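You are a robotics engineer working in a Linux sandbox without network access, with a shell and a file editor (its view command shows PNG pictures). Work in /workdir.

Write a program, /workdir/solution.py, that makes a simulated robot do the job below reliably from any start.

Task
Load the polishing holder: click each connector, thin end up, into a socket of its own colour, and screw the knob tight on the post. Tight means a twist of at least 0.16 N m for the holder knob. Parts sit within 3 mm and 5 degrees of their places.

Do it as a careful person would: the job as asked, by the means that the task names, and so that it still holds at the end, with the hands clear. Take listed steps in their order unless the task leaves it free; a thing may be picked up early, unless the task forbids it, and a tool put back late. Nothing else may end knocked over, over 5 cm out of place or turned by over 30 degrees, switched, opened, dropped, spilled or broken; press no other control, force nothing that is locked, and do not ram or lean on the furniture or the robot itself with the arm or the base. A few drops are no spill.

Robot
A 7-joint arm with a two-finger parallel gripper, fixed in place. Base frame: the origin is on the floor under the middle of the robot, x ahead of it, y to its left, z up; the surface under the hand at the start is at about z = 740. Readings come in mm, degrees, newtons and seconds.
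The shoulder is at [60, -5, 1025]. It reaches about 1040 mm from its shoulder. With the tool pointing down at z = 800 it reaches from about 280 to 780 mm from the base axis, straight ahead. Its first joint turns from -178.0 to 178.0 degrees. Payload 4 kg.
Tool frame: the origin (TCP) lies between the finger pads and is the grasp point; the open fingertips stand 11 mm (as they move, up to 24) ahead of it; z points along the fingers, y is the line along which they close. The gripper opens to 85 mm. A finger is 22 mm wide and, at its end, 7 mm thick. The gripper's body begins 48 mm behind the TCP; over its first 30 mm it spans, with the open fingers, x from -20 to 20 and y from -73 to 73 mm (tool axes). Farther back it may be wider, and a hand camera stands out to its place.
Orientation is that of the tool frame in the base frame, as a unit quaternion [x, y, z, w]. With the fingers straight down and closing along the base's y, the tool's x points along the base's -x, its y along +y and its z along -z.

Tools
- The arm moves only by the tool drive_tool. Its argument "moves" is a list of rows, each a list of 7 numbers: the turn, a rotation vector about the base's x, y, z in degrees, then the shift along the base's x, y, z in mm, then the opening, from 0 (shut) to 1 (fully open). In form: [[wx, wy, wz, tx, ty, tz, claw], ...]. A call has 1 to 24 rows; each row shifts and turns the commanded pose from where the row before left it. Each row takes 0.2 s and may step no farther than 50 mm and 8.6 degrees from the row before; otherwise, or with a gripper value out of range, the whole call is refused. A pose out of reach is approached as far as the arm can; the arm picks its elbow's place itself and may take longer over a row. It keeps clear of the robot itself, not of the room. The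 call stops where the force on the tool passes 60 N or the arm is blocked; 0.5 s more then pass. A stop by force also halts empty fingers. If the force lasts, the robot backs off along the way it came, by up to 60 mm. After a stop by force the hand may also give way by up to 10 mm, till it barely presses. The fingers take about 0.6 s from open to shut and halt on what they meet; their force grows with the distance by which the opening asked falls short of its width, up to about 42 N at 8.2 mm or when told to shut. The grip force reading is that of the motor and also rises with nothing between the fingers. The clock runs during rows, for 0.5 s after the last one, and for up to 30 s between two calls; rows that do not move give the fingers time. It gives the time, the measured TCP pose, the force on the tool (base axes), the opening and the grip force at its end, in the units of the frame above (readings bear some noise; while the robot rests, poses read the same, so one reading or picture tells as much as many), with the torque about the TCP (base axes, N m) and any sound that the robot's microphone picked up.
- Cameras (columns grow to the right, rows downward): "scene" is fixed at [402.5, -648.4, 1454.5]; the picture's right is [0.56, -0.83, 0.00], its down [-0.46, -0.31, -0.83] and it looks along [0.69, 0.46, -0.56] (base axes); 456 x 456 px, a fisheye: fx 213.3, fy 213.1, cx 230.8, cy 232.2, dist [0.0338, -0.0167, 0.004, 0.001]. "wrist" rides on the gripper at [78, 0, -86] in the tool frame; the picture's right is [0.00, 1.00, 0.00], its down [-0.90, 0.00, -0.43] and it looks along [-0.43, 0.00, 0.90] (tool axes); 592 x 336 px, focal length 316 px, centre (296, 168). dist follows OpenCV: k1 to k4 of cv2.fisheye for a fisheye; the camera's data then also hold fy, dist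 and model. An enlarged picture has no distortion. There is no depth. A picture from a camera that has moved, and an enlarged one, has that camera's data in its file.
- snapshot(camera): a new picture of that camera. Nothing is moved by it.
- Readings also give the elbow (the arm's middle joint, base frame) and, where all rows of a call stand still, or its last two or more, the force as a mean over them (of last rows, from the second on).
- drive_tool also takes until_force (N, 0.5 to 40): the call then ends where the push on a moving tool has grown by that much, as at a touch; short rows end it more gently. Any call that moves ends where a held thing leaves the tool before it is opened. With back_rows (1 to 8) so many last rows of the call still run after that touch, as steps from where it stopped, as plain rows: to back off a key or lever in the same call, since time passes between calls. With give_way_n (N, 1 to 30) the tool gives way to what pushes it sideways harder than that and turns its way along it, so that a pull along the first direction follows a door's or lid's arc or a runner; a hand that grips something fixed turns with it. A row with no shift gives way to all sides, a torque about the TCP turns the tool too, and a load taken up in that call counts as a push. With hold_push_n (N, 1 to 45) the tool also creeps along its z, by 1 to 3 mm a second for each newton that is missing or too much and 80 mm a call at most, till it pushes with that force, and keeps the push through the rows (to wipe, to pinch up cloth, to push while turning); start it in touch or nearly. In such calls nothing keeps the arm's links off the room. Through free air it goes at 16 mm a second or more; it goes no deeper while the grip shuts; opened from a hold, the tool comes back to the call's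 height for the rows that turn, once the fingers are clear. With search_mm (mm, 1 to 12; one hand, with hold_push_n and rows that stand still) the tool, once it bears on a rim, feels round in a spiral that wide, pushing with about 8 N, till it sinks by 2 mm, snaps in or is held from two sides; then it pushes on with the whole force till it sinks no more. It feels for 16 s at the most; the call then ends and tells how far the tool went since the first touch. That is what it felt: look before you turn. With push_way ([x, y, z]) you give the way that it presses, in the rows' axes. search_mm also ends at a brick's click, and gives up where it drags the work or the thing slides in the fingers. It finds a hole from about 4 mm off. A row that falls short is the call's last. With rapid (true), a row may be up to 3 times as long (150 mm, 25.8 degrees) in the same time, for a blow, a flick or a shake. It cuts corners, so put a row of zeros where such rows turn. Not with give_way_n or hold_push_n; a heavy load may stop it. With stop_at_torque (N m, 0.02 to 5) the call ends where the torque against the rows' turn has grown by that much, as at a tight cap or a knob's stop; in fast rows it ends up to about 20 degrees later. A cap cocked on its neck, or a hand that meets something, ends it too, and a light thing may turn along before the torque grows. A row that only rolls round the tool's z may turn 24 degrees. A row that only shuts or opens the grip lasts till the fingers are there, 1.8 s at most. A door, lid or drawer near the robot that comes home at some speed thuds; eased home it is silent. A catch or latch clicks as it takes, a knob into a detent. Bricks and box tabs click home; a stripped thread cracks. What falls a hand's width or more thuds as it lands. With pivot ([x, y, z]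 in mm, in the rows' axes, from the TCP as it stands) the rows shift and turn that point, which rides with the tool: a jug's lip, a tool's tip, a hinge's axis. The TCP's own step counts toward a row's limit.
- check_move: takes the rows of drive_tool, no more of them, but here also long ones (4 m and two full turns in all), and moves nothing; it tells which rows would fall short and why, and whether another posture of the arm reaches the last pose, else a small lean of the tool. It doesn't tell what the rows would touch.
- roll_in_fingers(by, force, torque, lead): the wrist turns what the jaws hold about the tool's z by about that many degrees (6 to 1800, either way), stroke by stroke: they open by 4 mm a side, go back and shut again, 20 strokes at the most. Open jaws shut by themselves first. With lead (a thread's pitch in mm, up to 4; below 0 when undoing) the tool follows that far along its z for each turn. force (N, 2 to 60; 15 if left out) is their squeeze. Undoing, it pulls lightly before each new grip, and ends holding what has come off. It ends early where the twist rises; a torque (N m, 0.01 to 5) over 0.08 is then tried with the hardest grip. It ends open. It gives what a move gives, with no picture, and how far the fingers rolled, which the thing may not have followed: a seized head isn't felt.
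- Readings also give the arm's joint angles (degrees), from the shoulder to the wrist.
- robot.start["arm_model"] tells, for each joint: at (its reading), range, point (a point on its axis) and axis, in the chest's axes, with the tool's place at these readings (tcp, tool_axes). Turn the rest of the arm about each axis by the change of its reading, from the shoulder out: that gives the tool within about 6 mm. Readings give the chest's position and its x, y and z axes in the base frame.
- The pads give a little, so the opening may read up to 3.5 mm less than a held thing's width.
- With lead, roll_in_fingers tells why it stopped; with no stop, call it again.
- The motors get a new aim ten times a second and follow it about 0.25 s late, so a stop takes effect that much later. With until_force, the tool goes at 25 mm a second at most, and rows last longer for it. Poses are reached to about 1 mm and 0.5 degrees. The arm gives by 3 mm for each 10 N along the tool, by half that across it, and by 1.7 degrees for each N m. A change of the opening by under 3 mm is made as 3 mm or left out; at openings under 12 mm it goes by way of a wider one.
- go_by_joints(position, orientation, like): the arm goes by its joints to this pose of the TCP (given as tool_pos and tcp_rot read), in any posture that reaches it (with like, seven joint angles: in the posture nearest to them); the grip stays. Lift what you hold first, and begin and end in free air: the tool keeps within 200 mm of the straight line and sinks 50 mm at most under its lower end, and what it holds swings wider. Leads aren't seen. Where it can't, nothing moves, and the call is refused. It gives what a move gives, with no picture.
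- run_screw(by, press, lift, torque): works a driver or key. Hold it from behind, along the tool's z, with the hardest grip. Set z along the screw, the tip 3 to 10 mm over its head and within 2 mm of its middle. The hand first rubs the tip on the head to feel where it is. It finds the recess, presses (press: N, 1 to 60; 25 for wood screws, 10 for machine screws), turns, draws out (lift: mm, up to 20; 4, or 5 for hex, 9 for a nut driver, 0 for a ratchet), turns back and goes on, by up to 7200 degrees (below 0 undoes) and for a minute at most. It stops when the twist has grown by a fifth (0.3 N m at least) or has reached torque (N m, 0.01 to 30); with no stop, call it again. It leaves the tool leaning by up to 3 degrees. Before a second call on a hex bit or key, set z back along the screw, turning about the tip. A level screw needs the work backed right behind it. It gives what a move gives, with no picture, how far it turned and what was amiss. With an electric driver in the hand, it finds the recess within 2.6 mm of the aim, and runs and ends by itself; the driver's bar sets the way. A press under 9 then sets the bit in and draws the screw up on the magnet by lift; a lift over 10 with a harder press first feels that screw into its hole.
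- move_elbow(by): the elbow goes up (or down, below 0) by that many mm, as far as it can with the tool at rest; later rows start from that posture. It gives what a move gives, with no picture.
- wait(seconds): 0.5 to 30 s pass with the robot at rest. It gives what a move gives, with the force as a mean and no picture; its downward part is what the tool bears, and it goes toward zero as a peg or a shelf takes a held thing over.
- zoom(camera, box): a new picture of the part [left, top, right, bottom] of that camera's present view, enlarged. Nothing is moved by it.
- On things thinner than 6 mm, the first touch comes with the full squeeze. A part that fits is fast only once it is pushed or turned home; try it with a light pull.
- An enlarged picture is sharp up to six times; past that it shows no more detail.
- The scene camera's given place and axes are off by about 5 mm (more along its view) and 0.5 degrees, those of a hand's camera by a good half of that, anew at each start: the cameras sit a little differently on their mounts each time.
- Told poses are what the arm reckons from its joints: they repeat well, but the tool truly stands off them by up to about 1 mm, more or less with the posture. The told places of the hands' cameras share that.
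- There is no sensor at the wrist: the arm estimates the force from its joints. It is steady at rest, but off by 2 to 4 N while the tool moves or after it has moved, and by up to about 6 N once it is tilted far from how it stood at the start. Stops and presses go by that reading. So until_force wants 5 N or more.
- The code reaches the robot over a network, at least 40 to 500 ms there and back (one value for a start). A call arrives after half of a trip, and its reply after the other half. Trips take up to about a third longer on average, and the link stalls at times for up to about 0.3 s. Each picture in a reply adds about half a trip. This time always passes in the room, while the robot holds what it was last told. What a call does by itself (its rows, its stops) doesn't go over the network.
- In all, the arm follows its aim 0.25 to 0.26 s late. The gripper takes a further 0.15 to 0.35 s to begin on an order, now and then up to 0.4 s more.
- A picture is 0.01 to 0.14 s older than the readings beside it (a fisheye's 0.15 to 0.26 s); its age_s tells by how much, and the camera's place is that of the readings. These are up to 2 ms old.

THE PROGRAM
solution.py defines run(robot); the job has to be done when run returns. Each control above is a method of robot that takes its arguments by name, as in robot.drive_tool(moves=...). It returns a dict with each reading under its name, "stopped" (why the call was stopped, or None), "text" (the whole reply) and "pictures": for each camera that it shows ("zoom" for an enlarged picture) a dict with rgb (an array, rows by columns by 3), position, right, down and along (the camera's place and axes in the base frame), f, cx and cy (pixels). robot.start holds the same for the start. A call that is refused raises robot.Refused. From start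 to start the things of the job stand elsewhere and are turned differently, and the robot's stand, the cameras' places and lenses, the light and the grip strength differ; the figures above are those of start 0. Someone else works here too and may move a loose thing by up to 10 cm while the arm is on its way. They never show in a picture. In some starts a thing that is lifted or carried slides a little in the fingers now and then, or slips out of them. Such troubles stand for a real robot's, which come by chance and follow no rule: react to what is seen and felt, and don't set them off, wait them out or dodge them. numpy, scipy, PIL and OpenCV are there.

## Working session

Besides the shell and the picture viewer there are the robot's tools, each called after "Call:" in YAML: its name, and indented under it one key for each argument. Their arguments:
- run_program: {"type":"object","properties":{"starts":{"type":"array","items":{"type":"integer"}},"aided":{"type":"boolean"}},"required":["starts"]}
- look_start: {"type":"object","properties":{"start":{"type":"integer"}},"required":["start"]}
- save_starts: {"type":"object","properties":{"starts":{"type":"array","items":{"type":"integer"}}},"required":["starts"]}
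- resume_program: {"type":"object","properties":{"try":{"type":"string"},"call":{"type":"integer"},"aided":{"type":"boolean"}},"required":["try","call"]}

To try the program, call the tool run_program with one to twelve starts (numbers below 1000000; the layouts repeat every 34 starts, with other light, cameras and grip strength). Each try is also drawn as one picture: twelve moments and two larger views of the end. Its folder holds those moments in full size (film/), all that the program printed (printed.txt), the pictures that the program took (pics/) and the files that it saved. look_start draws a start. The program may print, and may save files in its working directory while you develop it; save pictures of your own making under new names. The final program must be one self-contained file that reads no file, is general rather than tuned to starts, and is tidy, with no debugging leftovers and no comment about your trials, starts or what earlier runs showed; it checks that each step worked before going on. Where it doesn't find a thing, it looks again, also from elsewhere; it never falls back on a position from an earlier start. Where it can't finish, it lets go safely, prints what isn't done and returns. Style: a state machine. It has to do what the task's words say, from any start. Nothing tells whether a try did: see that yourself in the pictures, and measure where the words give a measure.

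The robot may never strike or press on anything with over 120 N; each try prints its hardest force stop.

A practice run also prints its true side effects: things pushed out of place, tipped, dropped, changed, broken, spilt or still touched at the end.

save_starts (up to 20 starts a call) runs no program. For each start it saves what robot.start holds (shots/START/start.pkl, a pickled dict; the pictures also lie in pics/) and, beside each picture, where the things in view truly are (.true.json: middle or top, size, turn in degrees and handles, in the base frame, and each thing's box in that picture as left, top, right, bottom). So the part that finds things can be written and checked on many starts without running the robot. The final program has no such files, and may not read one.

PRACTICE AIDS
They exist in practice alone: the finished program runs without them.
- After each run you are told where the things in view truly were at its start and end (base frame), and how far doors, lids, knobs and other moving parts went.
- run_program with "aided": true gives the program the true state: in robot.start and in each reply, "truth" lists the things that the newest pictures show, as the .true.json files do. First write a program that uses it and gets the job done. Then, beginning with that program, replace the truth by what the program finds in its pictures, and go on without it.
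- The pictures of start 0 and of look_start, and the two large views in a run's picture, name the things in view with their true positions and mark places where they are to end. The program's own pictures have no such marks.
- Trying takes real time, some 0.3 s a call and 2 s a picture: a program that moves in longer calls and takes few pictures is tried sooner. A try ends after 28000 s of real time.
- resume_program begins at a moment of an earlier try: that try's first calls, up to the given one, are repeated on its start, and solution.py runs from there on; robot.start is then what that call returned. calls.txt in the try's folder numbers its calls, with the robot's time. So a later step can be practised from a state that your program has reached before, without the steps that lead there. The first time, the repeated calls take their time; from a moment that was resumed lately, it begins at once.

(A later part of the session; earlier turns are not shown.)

View /workdir/v/scene0.png

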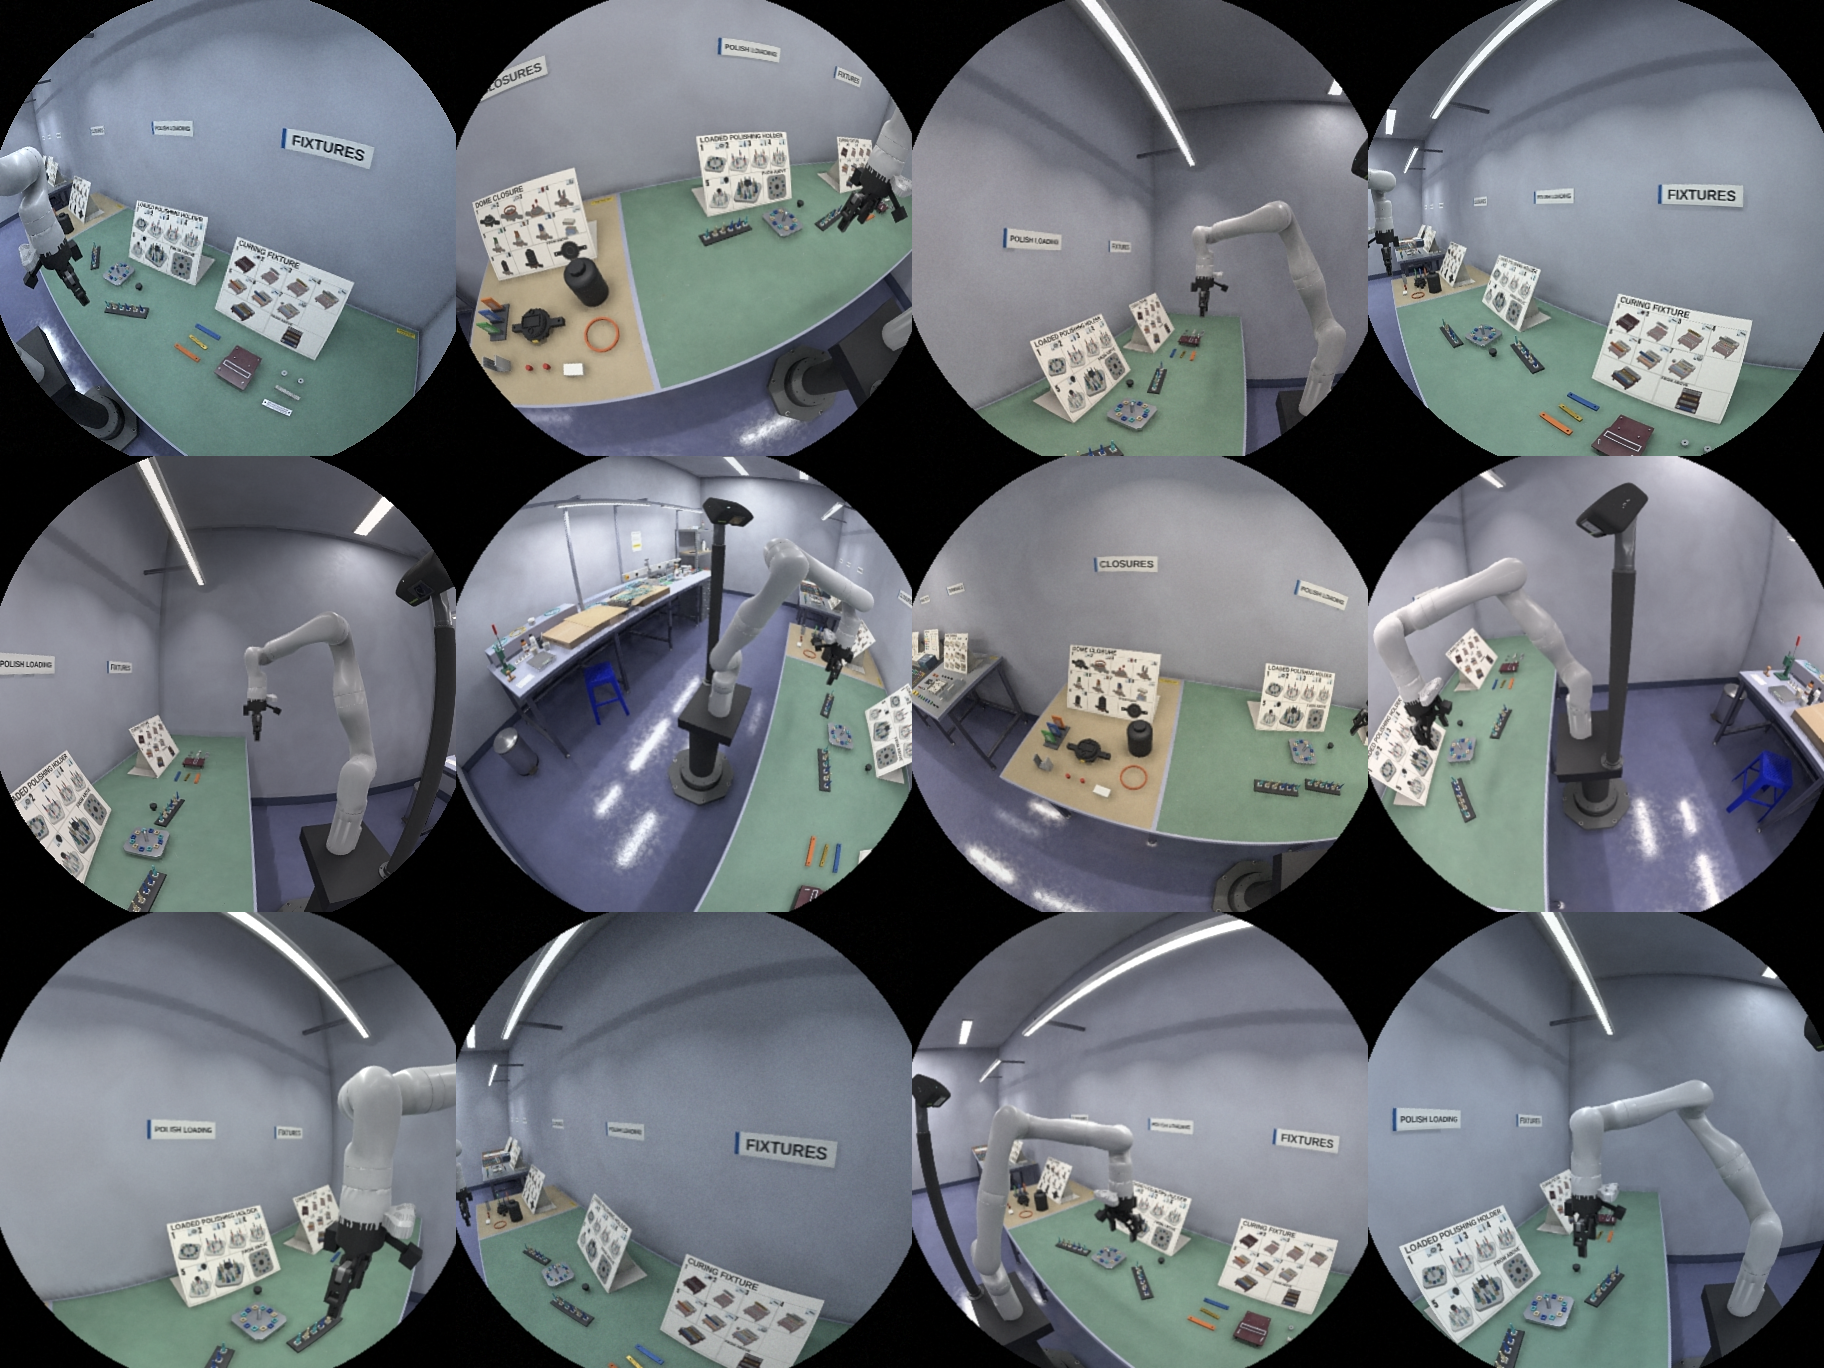

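View /workdir/v/wrist0.png

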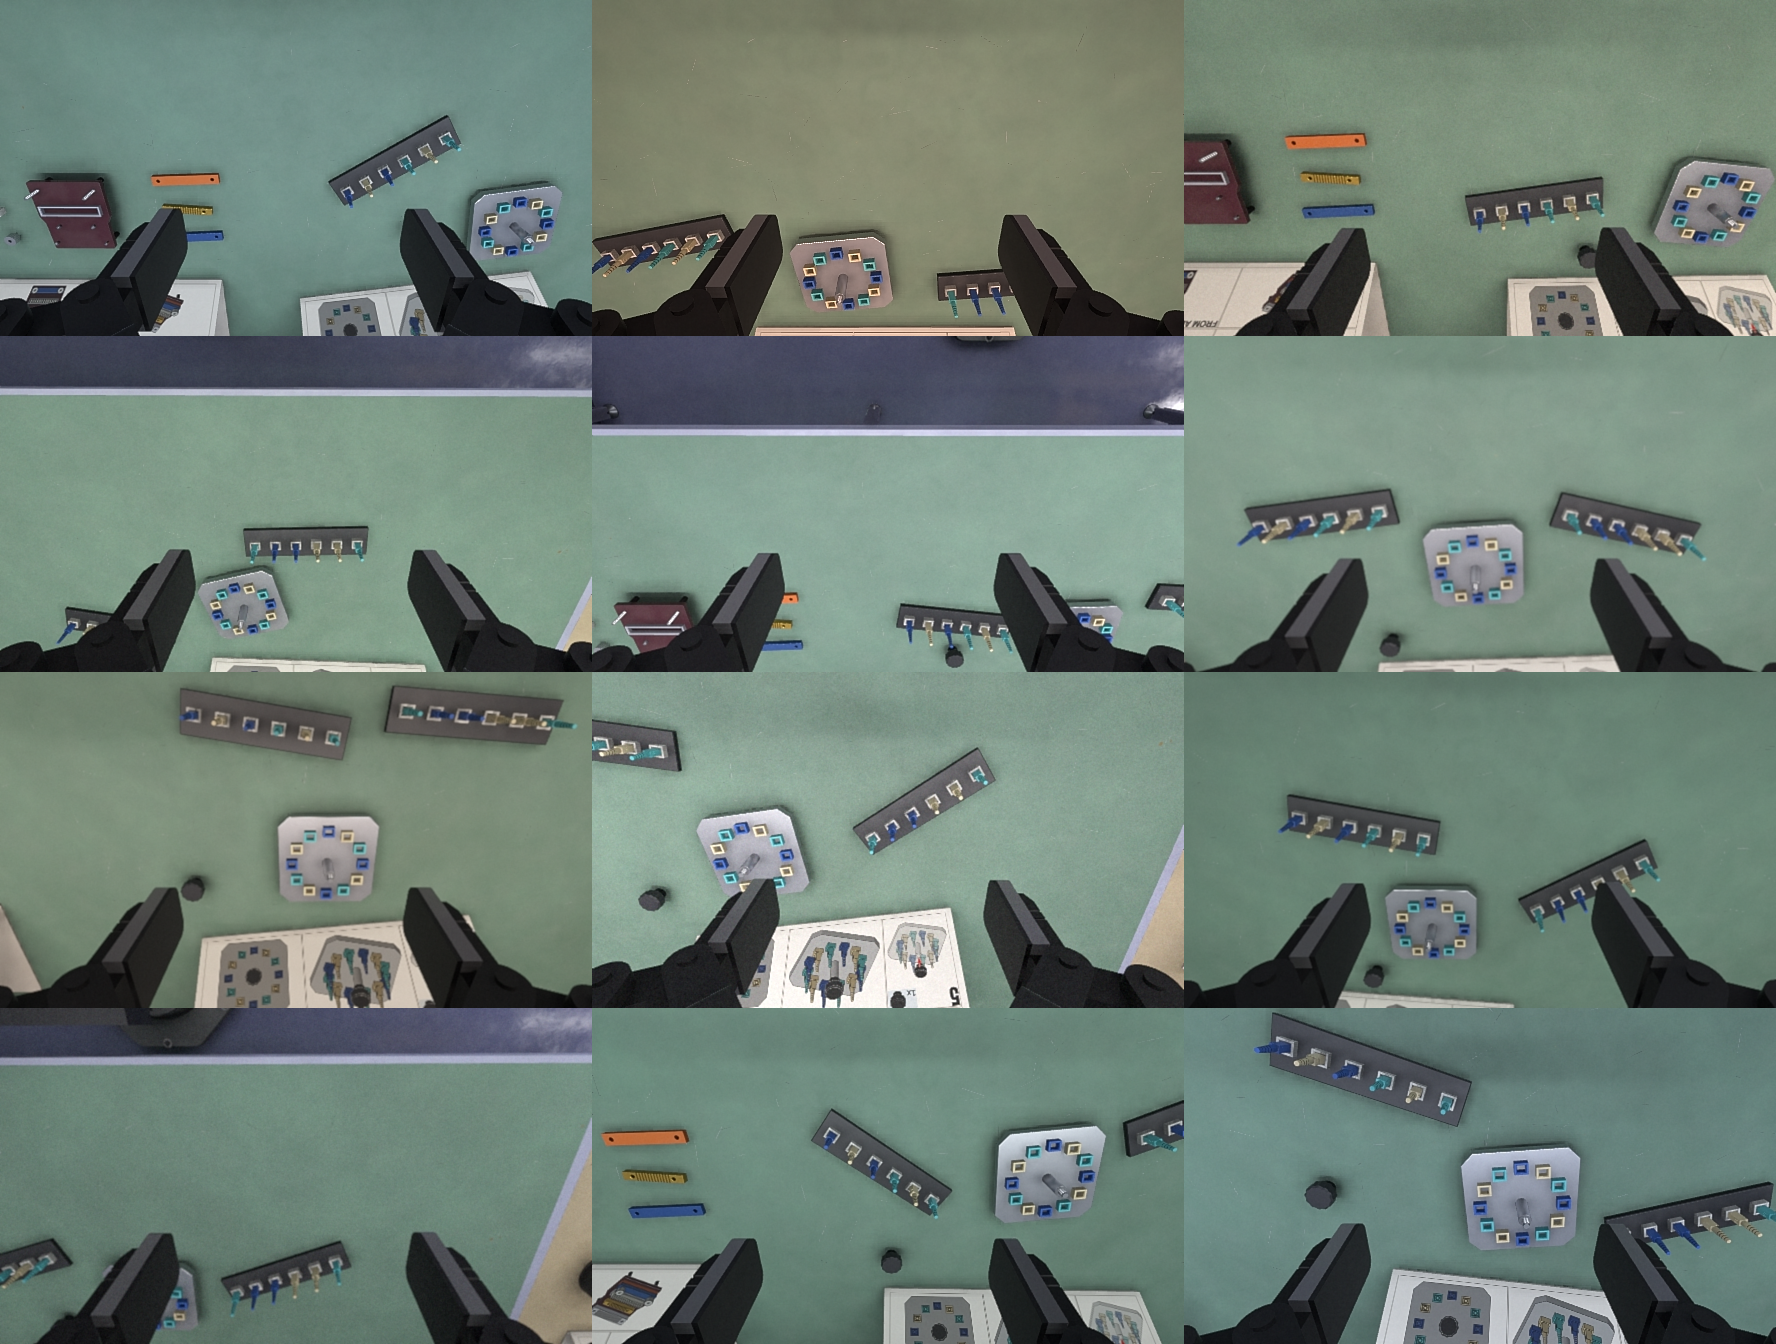

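```bash
cd /workdir; cat > lib_explore.py <<'E'
import numpy as np, json, pickle
from scipy.spatial.transform import Rotation as Rot
R0=np.diag([-1.,1,-1])
def Rz(d): return Rot.from_euler('z',d,degrees=True).as_matrix()
class A:
    def __init__(s,robot):
        s.r=robot; s.last=robot.start
        s.p=np.array(robot.start['tool_pos'],float); s.R=Rot.from_quat(robot.start['tcp_rot']).as_matrix(); s.claw=1.
    def go(s,p=None,R=None,claw=None,step=45,n=None,still=0,**kw):
        p=s.p if p is None else np.array(p,float); R=s.R if R is None else R
        if claw is not None: s.claw=claw
        w=Rot.from_matrix(R@s.R.T).as_rotvec(degrees=True); d=p-s.p
        n=n or max(1,int(np.ceil(max(np.linalg.norm(d)/step,np.linalg.norm(w)/8.4))))
        rows=[[*(w/n),*(d/n),s.claw]]*n+[[0]*6+[s.claw]]*still
        rows=[[float(x) for x in r] for r in rows]
        while rows:
            s.last=s.r.drive_tool(moves=rows[:24],**kw); rows=rows[24:]
            if s.last['stopped']: break
        s.p,s.R=p,R
        if s.last['stopped']:
            s.p=np.array(s.last['tool_pos']); s.R=Rot.from_quat(s.last['tcp_rot']).as_matrix()
        return s.last
def show(tag,r):
    print('##',tag); print(r['text'])
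E
cat lib_explore.py > solution.py; cat >> solution.py <<'E'
def run(robot):
    a=A(robot)
    print(robot.start['truth'])
    r=a.go([480,63,1000],R0); show('go',r); print(r.keys(), r['pictures'].keys())
    print(r['truth'])
    # leaflet
    r=a.go([560,90,1000],Rot.from_euler('y',-50,degrees=True).as_matrix()@R0); show('leaf',r)
    r=robot.zoom(camera='wrist',box=[148,60,444,228]); show('zoom',r)
    print({k:v for k,v in r['pictures']['zoom'].items() if k!='rgb'},r['pictures']['zoom']['rgb'].shape)
    r=a.go([630,63,860],R0); show('holder',r)
    r=robot.zoom(camera='wrist',box=[148,60,444,228]);
    r=a.go([598,63,830],R0); show('holder',r)
    r=robot.zoom(camera='wrist',box=[148,60,444,228]);
    r=a.go([423,-16,900],R0)
    r=a.go([423,-16,830],R0); show('rack',r)
    r=robot.zoom(camera='wrist',box=[148,60,444,228]);
    r=a.go([423,-16,900],R0)
    r=a.go([620,-126,900],R0)
    r=a.go([620,-126,800],Rot.from_euler('y',-20,degrees=True).as_matrix()@R0); show('knob',r)
    r=robot.zoom(camera='wrist',box=[148,60,444,228]);
    show('snap',robot.snapshot(camera='wrist'))
    show('wait',robot.wait(seconds=0.5))
    show('check',robot.check_move(moves=[[0,0,0,300,0,0,1]]))
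E
```

```text
(no output)
```

Call:
run_program:
  starts: [6]
  aided: true

```text
start 6: the program ran to its end; ended at 19 s after 17 calls; force stops 0; side effects: none; picture: runs/004_start6/film.png
truly, at the start (base frame, mm): polishing holder middle [598.0, 63.0, 772.0], turned -90.0 degrees; blue connector middle [409.0, 176.0, 772.0], turned -94.0 degrees; beige connector middle [430.0, 31.0, 772.0], turned -99.0 degrees; teal connector middle [418.0, 304.0, 772.0], turned -94.0 degrees; blue connector middle [421.0, -32.0, 772.0], turned -99.0 degrees; beige connector middle [416.0, 272.0, 772.0], turned -94.0 degrees; teal connector middle [406.0, 144.0, 772.0], turned -94.0 degrees; blue connector middle [411.0, -95.0, 772.0], turned -99.0 degrees; beige connector middle [413.0, 240.0, 772.0], turned -94.0 degrees; teal connector middle [426.0, -1.0, 772.0], turned -99.0 degrees; blue connector middle [411.0, 208.0, 772.0], turned -94.0 degrees; beige connector middle [416.0, -64.0, 772.0], turned -99.0 degrees; teal connector middle [435.0, 63.0, 772.0], turned -99.0 degrees; holder knob middle [643.0, -126.0, 754.0], turned -122.0 degrees; connector rack middle [423.0, -16.0, 748.0], turned -99.0 degrees; connector rack middle [412.0, 224.0, 748.0], turned -94.0 degrees
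truly, at the end (base frame, mm): polishing holder middle [598.0, 63.0, 772.0], turned -90.0 degrees; beige connector middle [430.0, 31.0, 772.0], turned -99.0 degrees; blue connector middle [421.0, -32.0, 772.0], turned -99.0 degrees; teal connector middle [406.0, 144.0, 772.0], turned -94.0 degrees; blue connector middle [411.0, -95.0, 772.0], turned -99.0 degrees; teal connector middle [426.0, -1.0, 772.0], turned -99.0 degrees; beige connector middle [416.0, -64.0, 772.0], turned -99.0 degrees; teal connector middle [435.0, 63.0, 772.0], turned -99.0 degrees; holder knob middle [643.0, -126.0, 754.0], turned -122.0 degrees; connector rack middle [423.0, -16.0, 748.0], turned -99.0 degrees; leaflet middle [818.0, 90.0, 873.0], turned -84.0 degrees; clamp bar middle [580.0, -470.0, 744.0], turned -87.0 degrees; brass ring bar middle [525.0, -470.0, 744.0], turned -94.0 degrees; rubber strip middle [470.0, -465.0, 744.0], turned -88.0 degrees; connector rack middle [412.0, 224.0, 748.0], turned -94.0 degrees
0047, -0.2513]), 'f': 631.2, 'cx': 296.0, 'cy': 216.0, 'age_s': 0.031} (336, 592, 3)
## holder
clock: 5.9
tool_pos: [629.6, 62.4, 859.8]
tcp_rot: [-0.003, 1.0, 0.002, -0.001]
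ft_force: [-0.1, -0.5, 1.8]
wrist_torque: [0.01, 0.01, 0.11]
grip_width: 85.2
gripper_force: 0.0
joint angles: [-22.7, 64.8, -71.4, 72.3, 59.9, 81.6, 137.1]
elbow: [405.0, -155.1, 1209.0]
joints allow a turn about the tool's z of: [360.0, -40.0]
chest position: [-0.2, 0.0, 1024.7]
chest axes: [[1.0, 0.0, 0.0], [0.0, 1.0, 0.0], [0.0, 0.0, 1.0]]
## holder
clock: 7.2
tool_pos: [598.3, 62.5, 830.4]
tcp_rot: [-0.002, 1.0, 0.001, 0.003]
ft_force: [-1.1, 0.1, -0.9]
wrist_torque: [0.09, -0.04, 0.04]
grip_width: 85.2
gripper_force: 0.1
joint angles: [-25.6, 65.4, -71.6, 82.1, 62.5, 76.6, 130.9]
elbow: [398.2, -173.2, 1206.0]
joints allow a turn about the tool's z of: [360.0, -50.0]
chest position: [-0.2, 0.0, 1024.7]
chest axes: [[1.0, 0.0, 0.0], [0.0, 1.0, 0.0], [0.0, 0.0, 1.0]]
## rack
clock: 12.0
tool_pos: [423.1, -17.0, 830.2]
tcp_rot: [-0.002, 1.0, 0.002, 0.001]
ft_force: [-0.6, 0.0, 1.6]
wrist_torque: [-0.02, -0.07, 0.03]
grip_width: 85.2
gripper_force: 0.1
joint angles: [-49.0, 55.7, -77.7, 118.1, 62.9, 64.9, 121.0]
elbow: [278.2, -267.1, 1267.0]
joints allow a turn about the tool's z of: [360.0, -60.0]
chest position: [-0.2, 0.0, 1024.7]
chest axes: [[1.0, 0.0, 0.0], [0.0, 1.0, 0.0], [0.0, 0.0, 1.0]]
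## knob
clock: 17.1
tool_pos: [620.4, -126.0, 800.8]
tcp_rot: [0.001, 0.985, 0.0, 0.175]
ft_force: [-0.7, 0.2, 0.4]
wrist_torque: [-0.08, -0.13, 0.09]
grip_width: 85.2
gripper_force: 0.1
joint angles: [-53.5, 68.5, -73.9, 99.3, 85.5, 56.8, 133.7]
elbow: [283.0, -319.1, 1185.0]
joints allow a turn about the tool's z of: [360.0, -40.0]
chest position: [-0.2, 0.0, 1024.7]
chest axes: [[1.0, 0.0, 0.0], [0.0, 1.0, 0.0], [0.0, 0.0, 1.0]]
## snap
taken
## wait
clock: 19.1
tool_pos: [620.1, -126.4, 800.8]
tcp_rot: [0.001, 0.985, 0.001, 0.175]
ft_force: [-0.8, 0.5, 0.5]
mean force: [-0.82, 0.5, 0.5]
wrist_torque: [-0.12, -0.1, 0.08]
grip_width: 85.2
gripper_force: 0.0
joint angles: [-53.6, 68.6, -73.9, 99.3, 85.4, 56.7, 133.8]
elbow: [282.9, -319.0, 1184.0]
chest position: [-0.2, 0.0, 1024.7]
chest axes: [[1.0, 0.0, 0.0], [0.0, 1.0, 0.0], [0.0, 0.0, 1.0]]
## check
would fall short: row 1 (row 1: joint 7 at its end (1 is at the shoulder); short by 50.0 mm and 0.0 degrees; no clear posture reaches the last pose from here; it does with the tool turned by [0.0, -30.0, 0.0] degrees about the base axes)
```

```bash
cd /workdir; ls -R runs/004_start6 | head -80; cat runs/004_start6/calls.txt; head -c 7000 runs/004_start6/printed.txt
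```

```text
runs/004_start6:
calls.txt
film
film.png
pics
printed.txt
solution.py

runs/004_start6/film:
00_0s.png
01_0s.png
02_6s.png
03_6s.png
04_6s.png
05_12s.png
06_12s.png
07_17s.png
08_17s.png
09_17s.png
10_19s.png
11_19s.png

runs/004_start6/pics:
000_scene.json
000_scene.png
000_wrist.json
000_wrist.png
003_zoom.json
003_zoom.png
006_zoom.json
006_zoom.png
008_zoom.json
008_zoom.png
012_zoom.json
012_zoom.png
017_zoom.json
017_zoom.png
018_wrist.json
018_wrist.png
1 1.1 s drive_tool
2 3.3 s drive_tool
3 3.6 s zoom
4 5.9 s drive_tool
5 6.1 s zoom
6 7.2 s drive_tool
7 7.5 s zoom
8 10.1 s drive_tool
9 12.0 s drive_tool
10 12.2 s zoom
11 13.6 s drive_tool
12 15.7 s drive_tool
13 17.1 s drive_tool
14 17.3 s zoom
15 17.7 s snapshot
16 19.1 s wait
17 19.3 s check_move
[{'name': 'polishing holder', 'centre': [598.0, 63.0, 772.0], 'size': [132.0, 132.0, 65.0], 'yaw': -90.0, 'tilt': 0, 'foot_top_z': [740.0, 805.0]}, {'name': 'blue connector', 'centre': [409.0, 176.0, 772.0], 'size': [9.0, 7.0, 49.0], 'yaw': -94.0, 'tilt': 0, 'foot_top_z': [748.0, 797.0]}, {'name': 'beige connector', 'centre': [430.0, 31.0, 772.0], 'size': [9.0, 7.0, 49.0], 'yaw': -99.0, 'tilt': 0, 'foot_top_z': [748.0, 797.0]}, {'name': 'teal connector', 'centre': [418.0, 304.0, 772.0], 'size': [9.0, 7.0, 49.0], 'yaw': -94.0, 'tilt': 0, 'foot_top_z': [748.0, 797.0]}, {'name': 'blue connector', 'centre': [421.0, -32.0, 772.0], 'size': [9.0, 7.0, 49.0], 'yaw': -99.0, 'tilt': 0, 'foot_top_z': [748.0, 797.0]}, {'name': 'beige connector', 'centre': [416.0, 272.0, 772.0], 'size': [9.0, 7.0, 49.0], 'yaw': -94.0, 'tilt': 0, 'foot_top_z': [748.0, 797.0]}, {'name': 'teal connector', 'centre': [406.0, 144.0, 772.0], 'size': [9.0, 7.0, 49.0], 'yaw': -94.0, 'tilt': 0, 'foot_top_z': [748.0, 797.0]}, {'name': 'blue connector',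 'centre': [411.0, -95.0, 772.0], 'size': [9.0, 7.0, 49.0], 'yaw': -99.0, 'tilt': 0, 'foot_top_z': [748.0, 797.0]}, {'name': 'beige connector', 'centre': [413.0, 240.0, 772.0], 'size': [9.0, 7.0, 49.0], 'yaw': -94.0, 'tilt': 0, 'foot_top_z': [748.0, 797.0]}, {'name': 'teal connector', 'centre': [426.0, -1.0, 772.0], 'size': [9.0, 7.0, 49.0], 'yaw': -99.0, 'tilt': 0, 'foot_top_z': [748.0, 797.0]}, {'name': 'blue connector', 'centre': [411.0, 208.0, 772.0], 'size': [9.0, 7.0, 49.0], 'yaw': -94.0, 'tilt': 0, 'foot_top_z': [748.0, 797.0]}, {'name': 'beige connector', 'centre': [416.0, -64.0, 772.0], 'size': [9.0, 7.0, 49.0], 'yaw': -99.0, 'tilt': 0, 'foot_top_z': [748.0, 797.0]}, {'name': 'teal connector', 'centre': [435.0, 63.0, 772.0], 'size': [9.0, 7.0, 49.0], 'yaw': -99.0, 'tilt': 0, 'foot_top_z': [748.0, 797.0]}, {'name': 'holder knob', 'centre': [643.0, -126.0, 754.0], 'size': [32.0, 32.0, 28.0], 'yaw': -122.0, 'tilt': 0, 'foot_top_z': [740.0, 768.0]}, {'name': 'connector rack', 'centre': [423.0, -16.0, 748.0], 'size': [196.0, 50.0, 16.0], 'yaw': -99.0, 'tilt': 0, 'foot_top_z': [740.0, 756.0]}, {'name': 'connector rack', 'centre': [412.0, 224.0, 748.0], 'size': [196.0, 50.0, 16.0], 'yaw': -94.0, 'tilt': 0, 'foot_top_z': [740.0, 756.0]}]
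## go
clock: 1.1
tool_pos: [480.2, 62.8, 1000.1]
tcp_rot: [0.0, 1.0, 0.0, -0.001]
ft_force: [-1.7, -0.1, 0.5]
wrist_torque: [-0.03, -0.42, -0.05]
grip_width: 85.2
gripper_force: 0.0
joint angles: [-36.8, 48.0, -89.7, 91.4, 47.9, 89.0, 126.0]
elbow: [300.0, -194.0, 1310.8]
joints allow a turn about the tool's z of: [350.0, -60.0]
chest position: [-0.2, 0.0, 1024.7]
chest axes: [[1.0, 0.0, 0.0], [0.0, 1.0, 0.0], [0.0, 0.0, 1.0]]
dict_keys(['stopped', 'text', 'clock', 'tool_pos', 'tcp_rot', 'ft_force', 'wrist_torque', 'grip_width', 'gripper_force', 'joint angles', 'elbow', "joints allow a turn about the tool's z of", 'chest position', 'chest axes', 'truth', 'pictures']) dict_keys([])
[{'name': 'polishing holder', 'centre': [598.0, 63.0, 772.0], 'size': [132.0, 132.0, 65.0], 'yaw': -90.0, 'tilt': 0, 'foot_top_z': [740.0, 805.0]}, {'name': 'blue connector', 'centre': [409.0, 176.0, 772.0], 'size': [9.0, 7.0, 49.0], 'yaw': -94.0, 'tilt': 0, 'foot_top_z': [748.0, 797.0]}, {'name': 'beige connector', 'centre': [430.0, 31.0, 772.0], 'size': [9.0, 7.0, 49.0], 'yaw': -99.0, 'tilt': 0, 'foot_top_z': [748.0, 797.0]}, {'name': 'teal connector', 'centre': [418.0, 304.0, 772.0], 'size': [9.0, 7.0, 49.0], 'yaw': -94.0, 'tilt': 0, 'foot_top_z': [748.0, 797.0]}, {'name': 'blue connector', 'centre': [421.0, -32.0, 772.0], 'size': [9.0, 7.0, 49.0], 'yaw': -99.0, 'tilt': 0, 'foot_top_z': [748.0, 797.0]}, {'name': 'beige connector', 'centre': [416.0, 272.0, 772.0], 'size': [9.0, 7.0, 49.0], 'yaw': -94.0, 'tilt': 0, 'foot_top_z': [748.0, 797.0]}, {'name': 'teal connector', 'centre': [406.0, 144.0, 772.0], 'size': [9.0, 7.0, 49.0], 'yaw': -94.0, 'tilt': 0, 'foot_top_z': [748.0, 797.0]}, {'name': 'blue connector', 'centre': [411.0, -95.0, 772.0], 'size': [9.0, 7.0, 49.0], 'yaw': -99.0, 'tilt': 0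, 'foot_top_z': [748.0, 797.0]}, {'name': 'beige connector', 'centre': [413.0, 240.0, 772.0], 'size': [9.0, 7.0, 49.0], 'yaw': -94.0, 'tilt': 0, 'foot_top_z': [748.0, 797.0]}, {'name': 'teal connector', 'centre': [426.0, -1.0, 772.0], 'size': [9.0, 7.0, 49.0], 'yaw': -99.0, 'tilt': 0, 'foot_top_z': [748.0, 797.0]}, {'name': 'blue connector', 'centre': [411.0, 208.0, 772.0], 'size': [9.0, 7.0, 49.0], 'yaw': -94.0, 'tilt': 0, 'foot_top_z': [748.0, 797.0]}, {'name': 'beige connector', 'centre': [416.0, -64.0, 772.0], 'size': [9.0, 7.0, 49.0], 'yaw': -99.0, 'tilt': 0, 'foot_top_z': [748.0, 797.0]}, {'name': 'teal connector', 'centre': [435.0, 63.0, 772.0], 'size': [9.0, 7.0, 49.0], 'yaw': -99.0, 'tilt': 0, 'foot_top_z': [748.0, 797.0]}, {'name': 'holder knob', 'centre': [643.0, -126.0, 754.0], 'size': [32.0, 32.0, 28.0], 'yaw': -122.0, 'tilt': 0, 'foot_top_z': [740.0, 768.0]}, {'name': 'connector rack', 'centre': [423.0, -16.0, 748.0], 'size': [196.0, 50.0, 16.0], 'yaw': -99.0, 'tilt': 0, 'foot_top_z': [740.0, 756.0]}, {'name': 'connector rack', 'centre': [412.0, 224.0, 748.0], 'size': [196.0, 50.0, 16.0], 'yaw': -94.0, 'tilt': 0, 'foot_top_z': [740.0, 756.0]}]
## leaf
clock: 3.3
tool_pos: [559.7, 89.6, 1000.0]
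tcp_rot: [-0.002, 0.906, 0.001, 0.423]
ft_force: [-0.2, 0.1, 0.6]
wrist_torque: [-0.03, 0.03, -0.06]
grip_width: 85.2
gripper_force: 0.1
joint angles: [-39.3, 34.5, -81.8, 128.0, 105.8, 53.4, 72.2]
elbow: [233.2, -156.0, 1375.0]
joints allow a turn about the tool's z of: [260.0, -110.0]
chest position: [-0.2, 0.0, 1024.7]
chest axes: [[1.0, 0.0, 0.0], [0.0, 1.0, 0.0], [0.0, 0.0, 1.0]]
## zoom
2.00 times; it has an f, cx and cy of its own
{'position': array([444.5,  88.3, 996.9]), 'right': array([-4.8e-03,  1.0e+00, -1.0e-04]), 'down': array([0.2513, 0.0013, 0.9679]), 'along': array([ 0.9679,  0.0047, -0.2513]), 'f': 631.2, 'cx': 296.0, 'cy': 216.0, 'age_s': 0.031} (336, 592, 3)
## holder
clock: 5.9
tool_pos: [629.6, 62.4, 859.8]
tcp_rot: [-0.003, 1.0, 0.002, -0.001]
ft_force: [-0.1, -0.5, 1.8]
wrist_torque: [0.01, 0.01, 0.11]
grip_width: 85.2
gripper_force: 0.0
joint angles: [-22.7, 64.8, -71.4, 72.3, 59.9, 81.6, 137.1]
elbow: [405.0, -155.1, 1209.0]
joints allow a turn about the tool's z of: [360.0, -40.0]
chest position: [-0.2, 0.0, 1024.7]
chest axes: [[1.0, 0.0, 0.0], [0.0, 1.0, 0.0], [0.0, 0.0, 1.0]]
## holder
clock: 7.2
tool_pos: [598.3, 62.5, 830.4]
tcp_rot: [-0.002, 1.0, 0.001, 0.003]
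ft_force: [-1.1, 0.1, -0.9]
wrist_torque: [0.09, -0.04, 0.04]
grip_width: 85.2
gripper_force: 0.1
joint angles: [-25.6, 65.4, -71.6, 82.1, 62.5, 76.6, 130.9]
elbow: [398.2, -173.2, 1206.0]
joints allow a turn about the tool's z of: [360.0, -50.0]
chest position: [-0.2, 0.0, 1024.7]
chest axes: [[1.0, 0.0, 0.0], [0.0, 1.0, 0.0], [0.0, 0.0, 1.0]]
## rack
clock: 12.0
tool_pos: [423.1, -17.0, 830.2]
tcp_rot: [-0.002, 1.0, 0.002, 0.001]
ft_force: [-0.6, 0.0, 1.6]
wrist_torque
```

View /workdir/runs/004_start6/film.png

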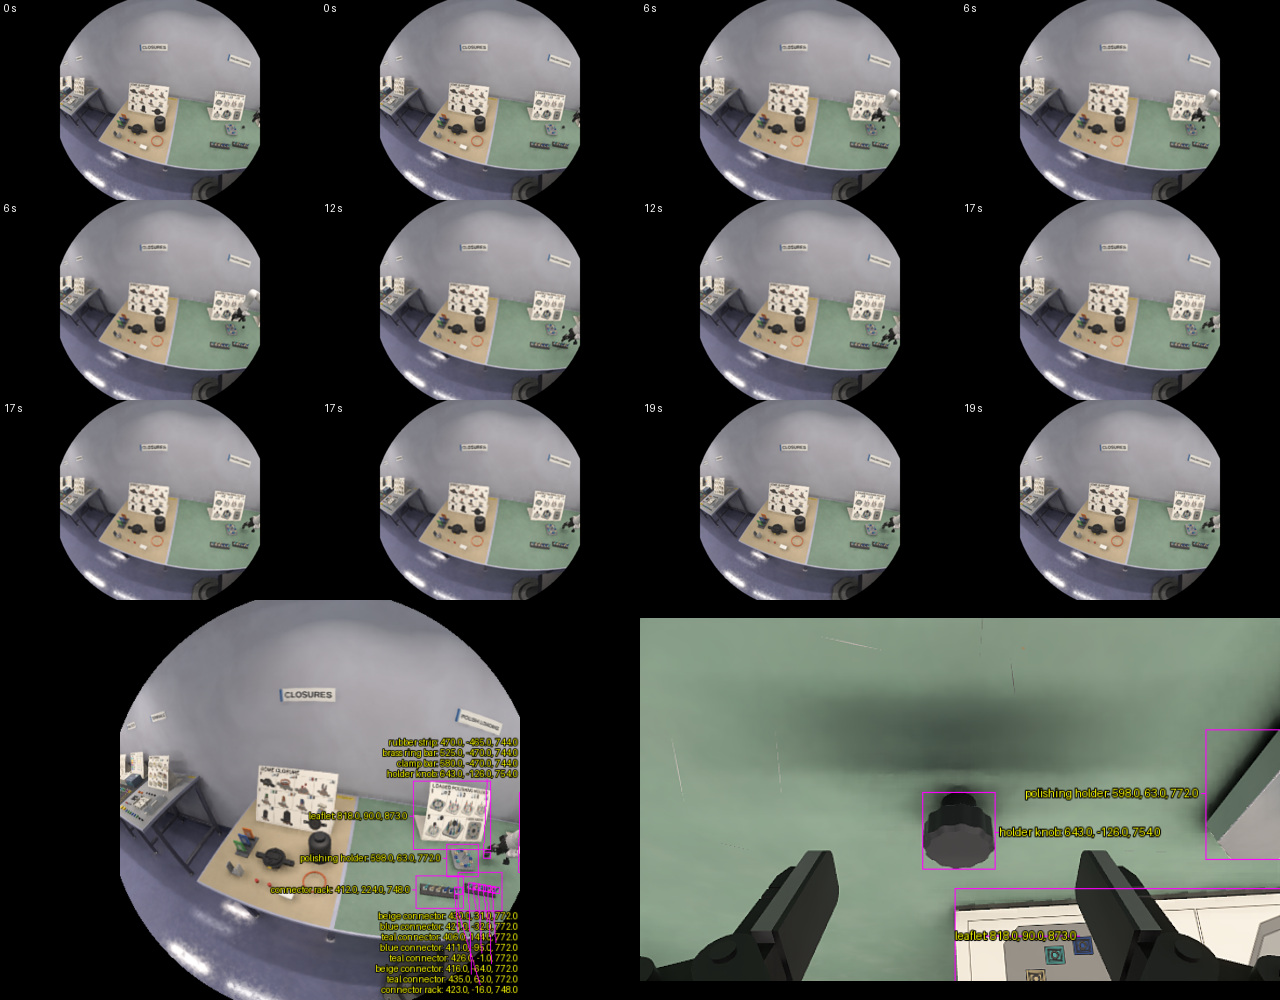

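```bash
cd /workdir; python3 -c "
import cv2,numpy as np
L=[cv2.imread(f'runs/004_start6/pics/{n}.png') for n in ['003_zoom','006_zoom','008_zoom','012_zoom','017_zoom','018_wrist']]
L[0]=L[0][::-1,::-1]
m=np.vstack([np.hstack(L[i*2:i*2+2]) for i in range(3)])
cv2.imwrite('v/a.png',cv2.resize(m,None,fx=1.5,fy=1.5,interpolation=cv2.INTER_CUBIC))
"
```

```text
(no output)
```

View /workdir/v/a.png

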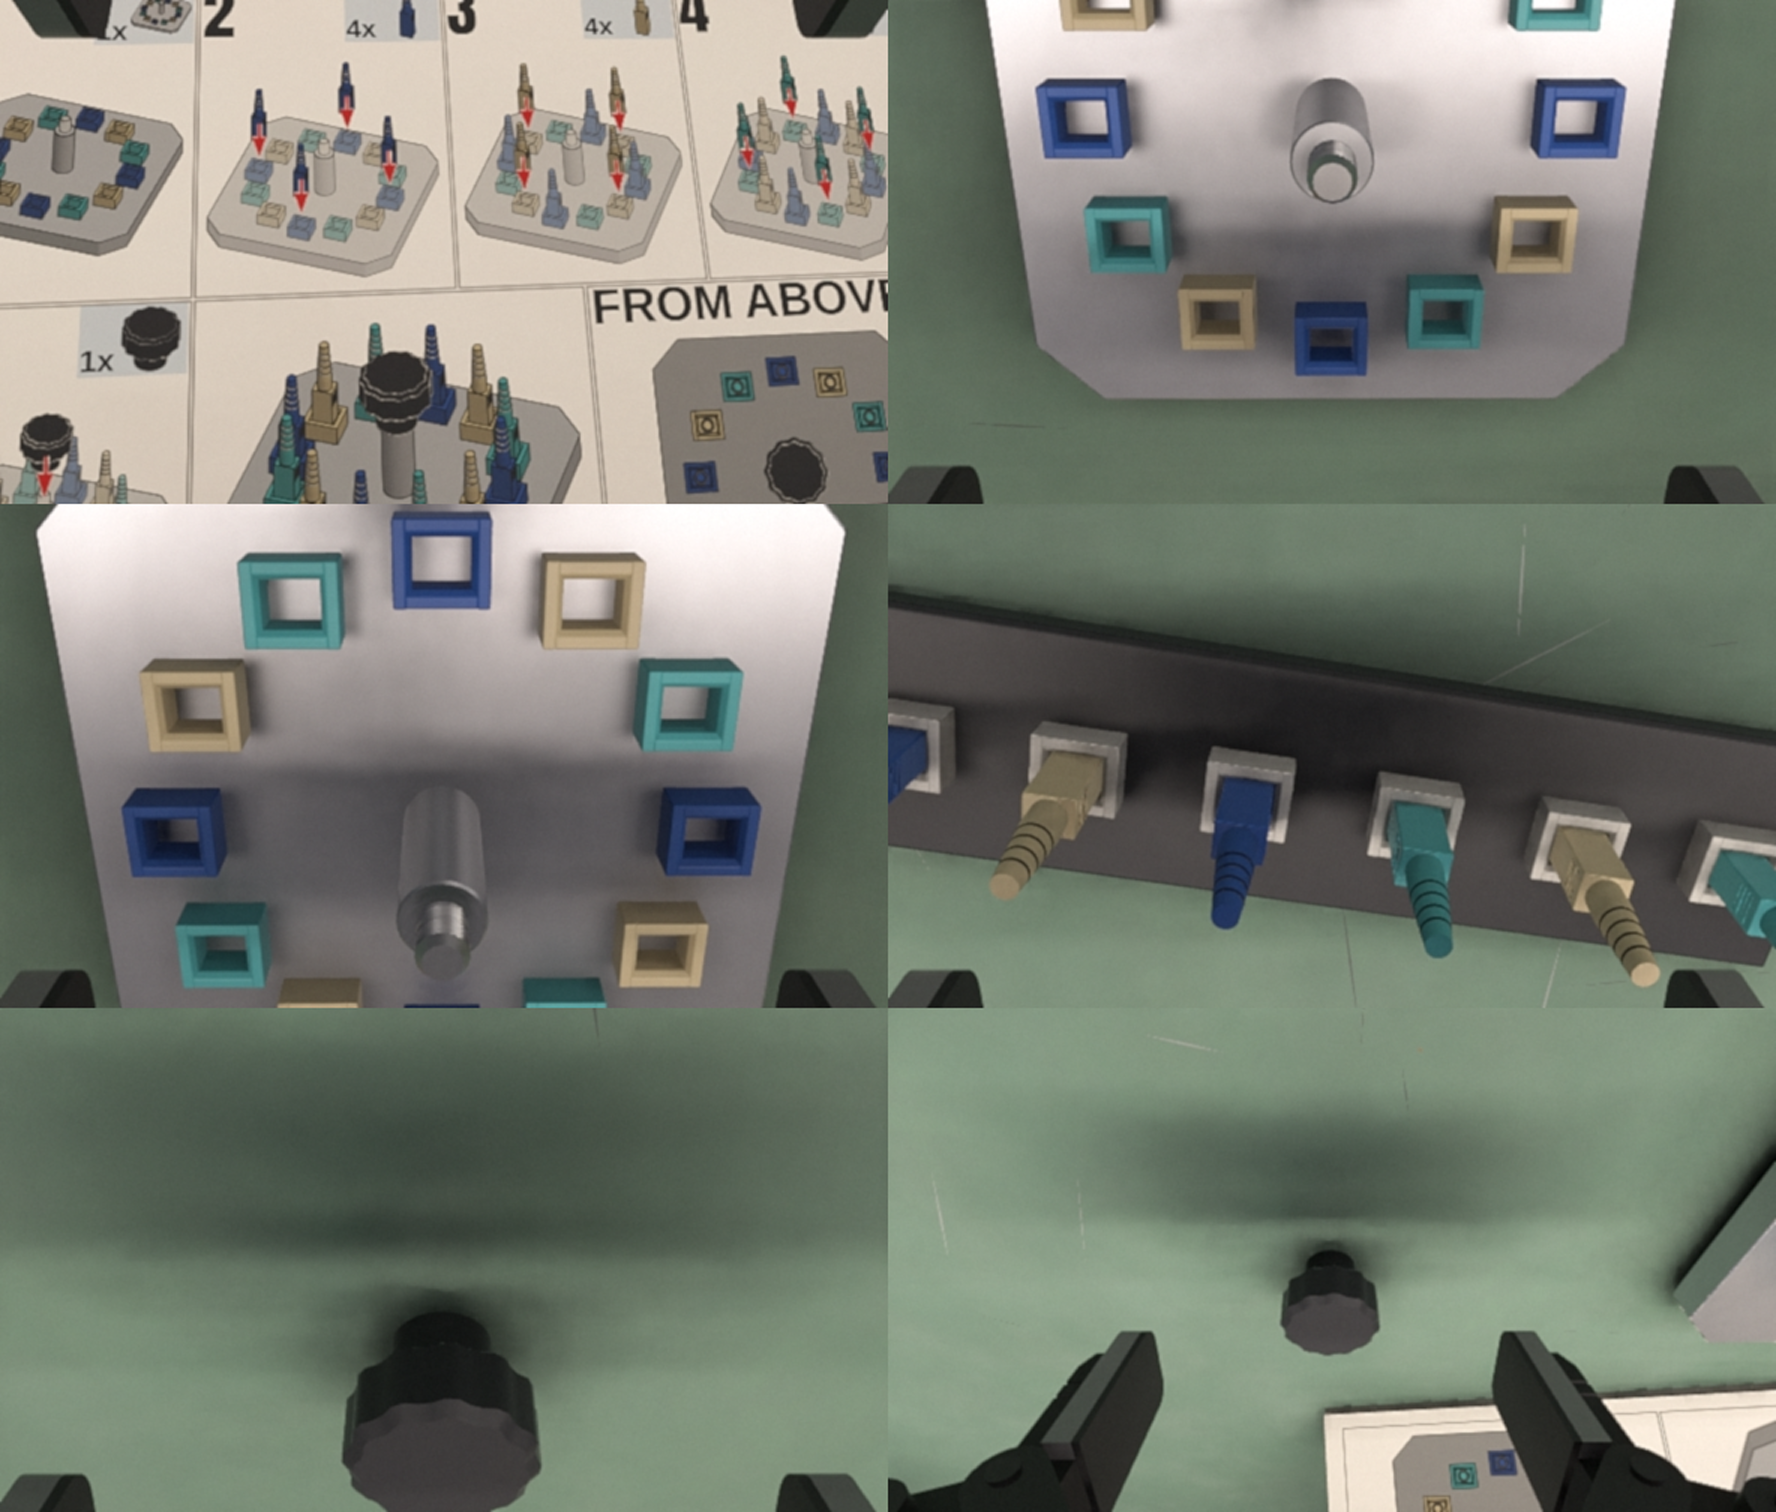

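```bash
cd /workdir; python3 - <<'E'
import pickle,numpy as np
from scipy.spatial.transform import Rotation as Rot
np.set_printoptions(precision=3,suppress=True,linewidth=200)
for s in range(0,36,3):
    d=pickle.load(open(f'shots/{s}/start.pkl','rb')); c=d['pictures']['wrist']
    R=Rot.from_quat(d['tcp_rot']).as_matrix()
    print(s,R.T@(c['position']-d['tool_pos']),R.T@c['right'],R.T@c['along'],c['f'],c['cx'],c['cy'],np.array(d['joint angles']))
E
cat lib_explore.py > solution.py; cat >> solution.py <<'E'
def Ry(d): return Rot.from_euler('y',d,degrees=True).as_matrix()
CAM=np.array([78,0,-86.]); AL=np.array([-0.4302,0,0.9028])
def run(robot):
    a=A(robot); shots=[]
    def shot(tag,z=1,c=(296,168)):
        if z==1: p=robot.snapshot(camera='wrist')['pictures']['wrist']
        else: p=robot.zoom(camera='wrist',box=[c[0]-296/z,c[1]-168/z,c[0]+296/z,c[1]+168/z])['pictures']['zoom']
        shots.append(dict(tag=tag,pic=p,read={k:v for k,v in a.last.items() if k not in('pictures','truth')}))
    def look(t,R,d):
        a.go(np.array(t)-R@(CAM+AL*d),R,still=3)
        print(a.last['stopped'],a.last['tool_pos'],a.last['joint angles'])
    H=[598,63,760]
    a.go([520,63,950],R0)
    for yaw,tilt,d in [(0,0,230),(0,20,230),(0,-25,230),(45,0,230),(90,0,230),(90,-20,230),(-30,0,230)]:
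        look(H,Rz(yaw)@Ry(tilt)@R0,d); shot('holder'); shot('holder',2)
    look([550,63,760],R0,190); shot('sock',6)
    look([598,63,790],Ry(-35)@R0,190); shot('post',3)
    a.go([450,0,950],R0)
    K=[421,-32,772]
    for yaw,tilt,d in [(0,0,200),(0,-40,180),(80,-35,180),(40,0,200)]:
        look(K,Rz(yaw)@Ry(tilt)@R0,d); shot('rack'); shot('rack',2); shot('conn',4)
    a.go([500,-126,950],R0)
    K=[643,-126,754]
    for yaw,tilt,d in [(0,20,200),(0,0,200),(0,-40,200)]:
        look(K,Rz(yaw)@Ry(tilt)@R0,d); shot('knob',4)
    a.go([400,-200,950],R0)
    for c in (1,.6,.25,.1,0):
        a.go(claw=c,still=4); shot('fingers'); print(c,a.last['grip_width'],a.last['gripper_force'])
    shot('fingers',3,(296,240))
    p=robot.snapshot(camera='scene')['pictures']['scene']
    pickle.dump(shots,open('geo.pkl','wb'))
E
```

```text
0 [ 77.9   0.3 -86.1] [ 0.     1.    -0.001] [-0.43   0.001  0.903] 315.6 296.0 168.0 [  -1.2   14.    36.3   84.8   -8.3   83.9 -142.4]
3 [ 76.101  -0.648 -86.6  ] [-0.001  1.    -0.   ] [-0.43  -0.     0.903] 315.6 296.0 168.0 [ 22.5  13.8 -19.5  84.4   4.6  82.6 138. ]
6 [ 75.9    -0.526 -86.801] [ 0.001  1.    -0.   ] [-0.43   0.001  0.903] 315.6 296.0 168.0 [-46.   45.  -96.5  89.4  44.8  95.  131.8]
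9 [ 76.7  -0.1 -86.7] [0.001 1.    0.001] [-0.43  -0.     0.903] 315.6 296.0 168.0 [ 64.9  17.8  -0.8  87.5   0.2  74.7 114.3]
12 [ 76.3   0.6 -86.7] [0. 1. 0.] [-0.431 -0.     0.902] 315.6 296.0 168.0 [ 51.1  11.9  -5.   85.8   1.   82.4 123.8]
15 [ 76.628  -0.593 -86.751] [ 0.     1.    -0.003] [-0.43   0.002  0.903] 315.6 296.0 168.0 [-29.7  36.9 -66.7  79.2  33.8  85.3 144.9]
18 [ 77.    0.1 -86.8] [0.    1.    0.001] [-0.43  -0.001  0.903] 315.6 296.0 168.0 [ -9.7  21.3 -48.4  84.2  15.9  81.6 140.9]
21 [ 76.501  -0.247 -86.7  ] [-0.001  1.    -0.002] [-0.431  0.001  0.902] 315.6 296.0 168.0 [ 23.9  22.7 -18.7  90.5   7.7  68.1 135.9]
24 [ 76.8  -0.4 -86.5] [-0.001  1.    -0.001] [-0.43   0.001  0.903] 315.6 296.0 168.0 [  15.3   29.1   40.4   82.6  -19.    75.3 -153.5]
27 [ 77.799   0.356 -85.9  ] [-0.     1.     0.002] [-0.431 -0.002  0.902] 315.6 296.0 168.0 [  12.2   26.7   43.9   87.3  -18.9   73.7 -146. ]
30 [ 76.2  -0.5 -86.7] [ 0.002  1.    -0.002] [-0.431  0.002  0.902] 315.6 296.0 168.0 [ 45.   14.8  -2.9  84.2   0.8  81.  132. ]
33 [ 76.753  -0.18  -86.908] [ 0.001  1.    -0.   ] [-0.43   0.001  0.903] 315.6 296.0 168.0 [  10.4   30.    43.4   83.   -21.    75.1 -145.5]
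```

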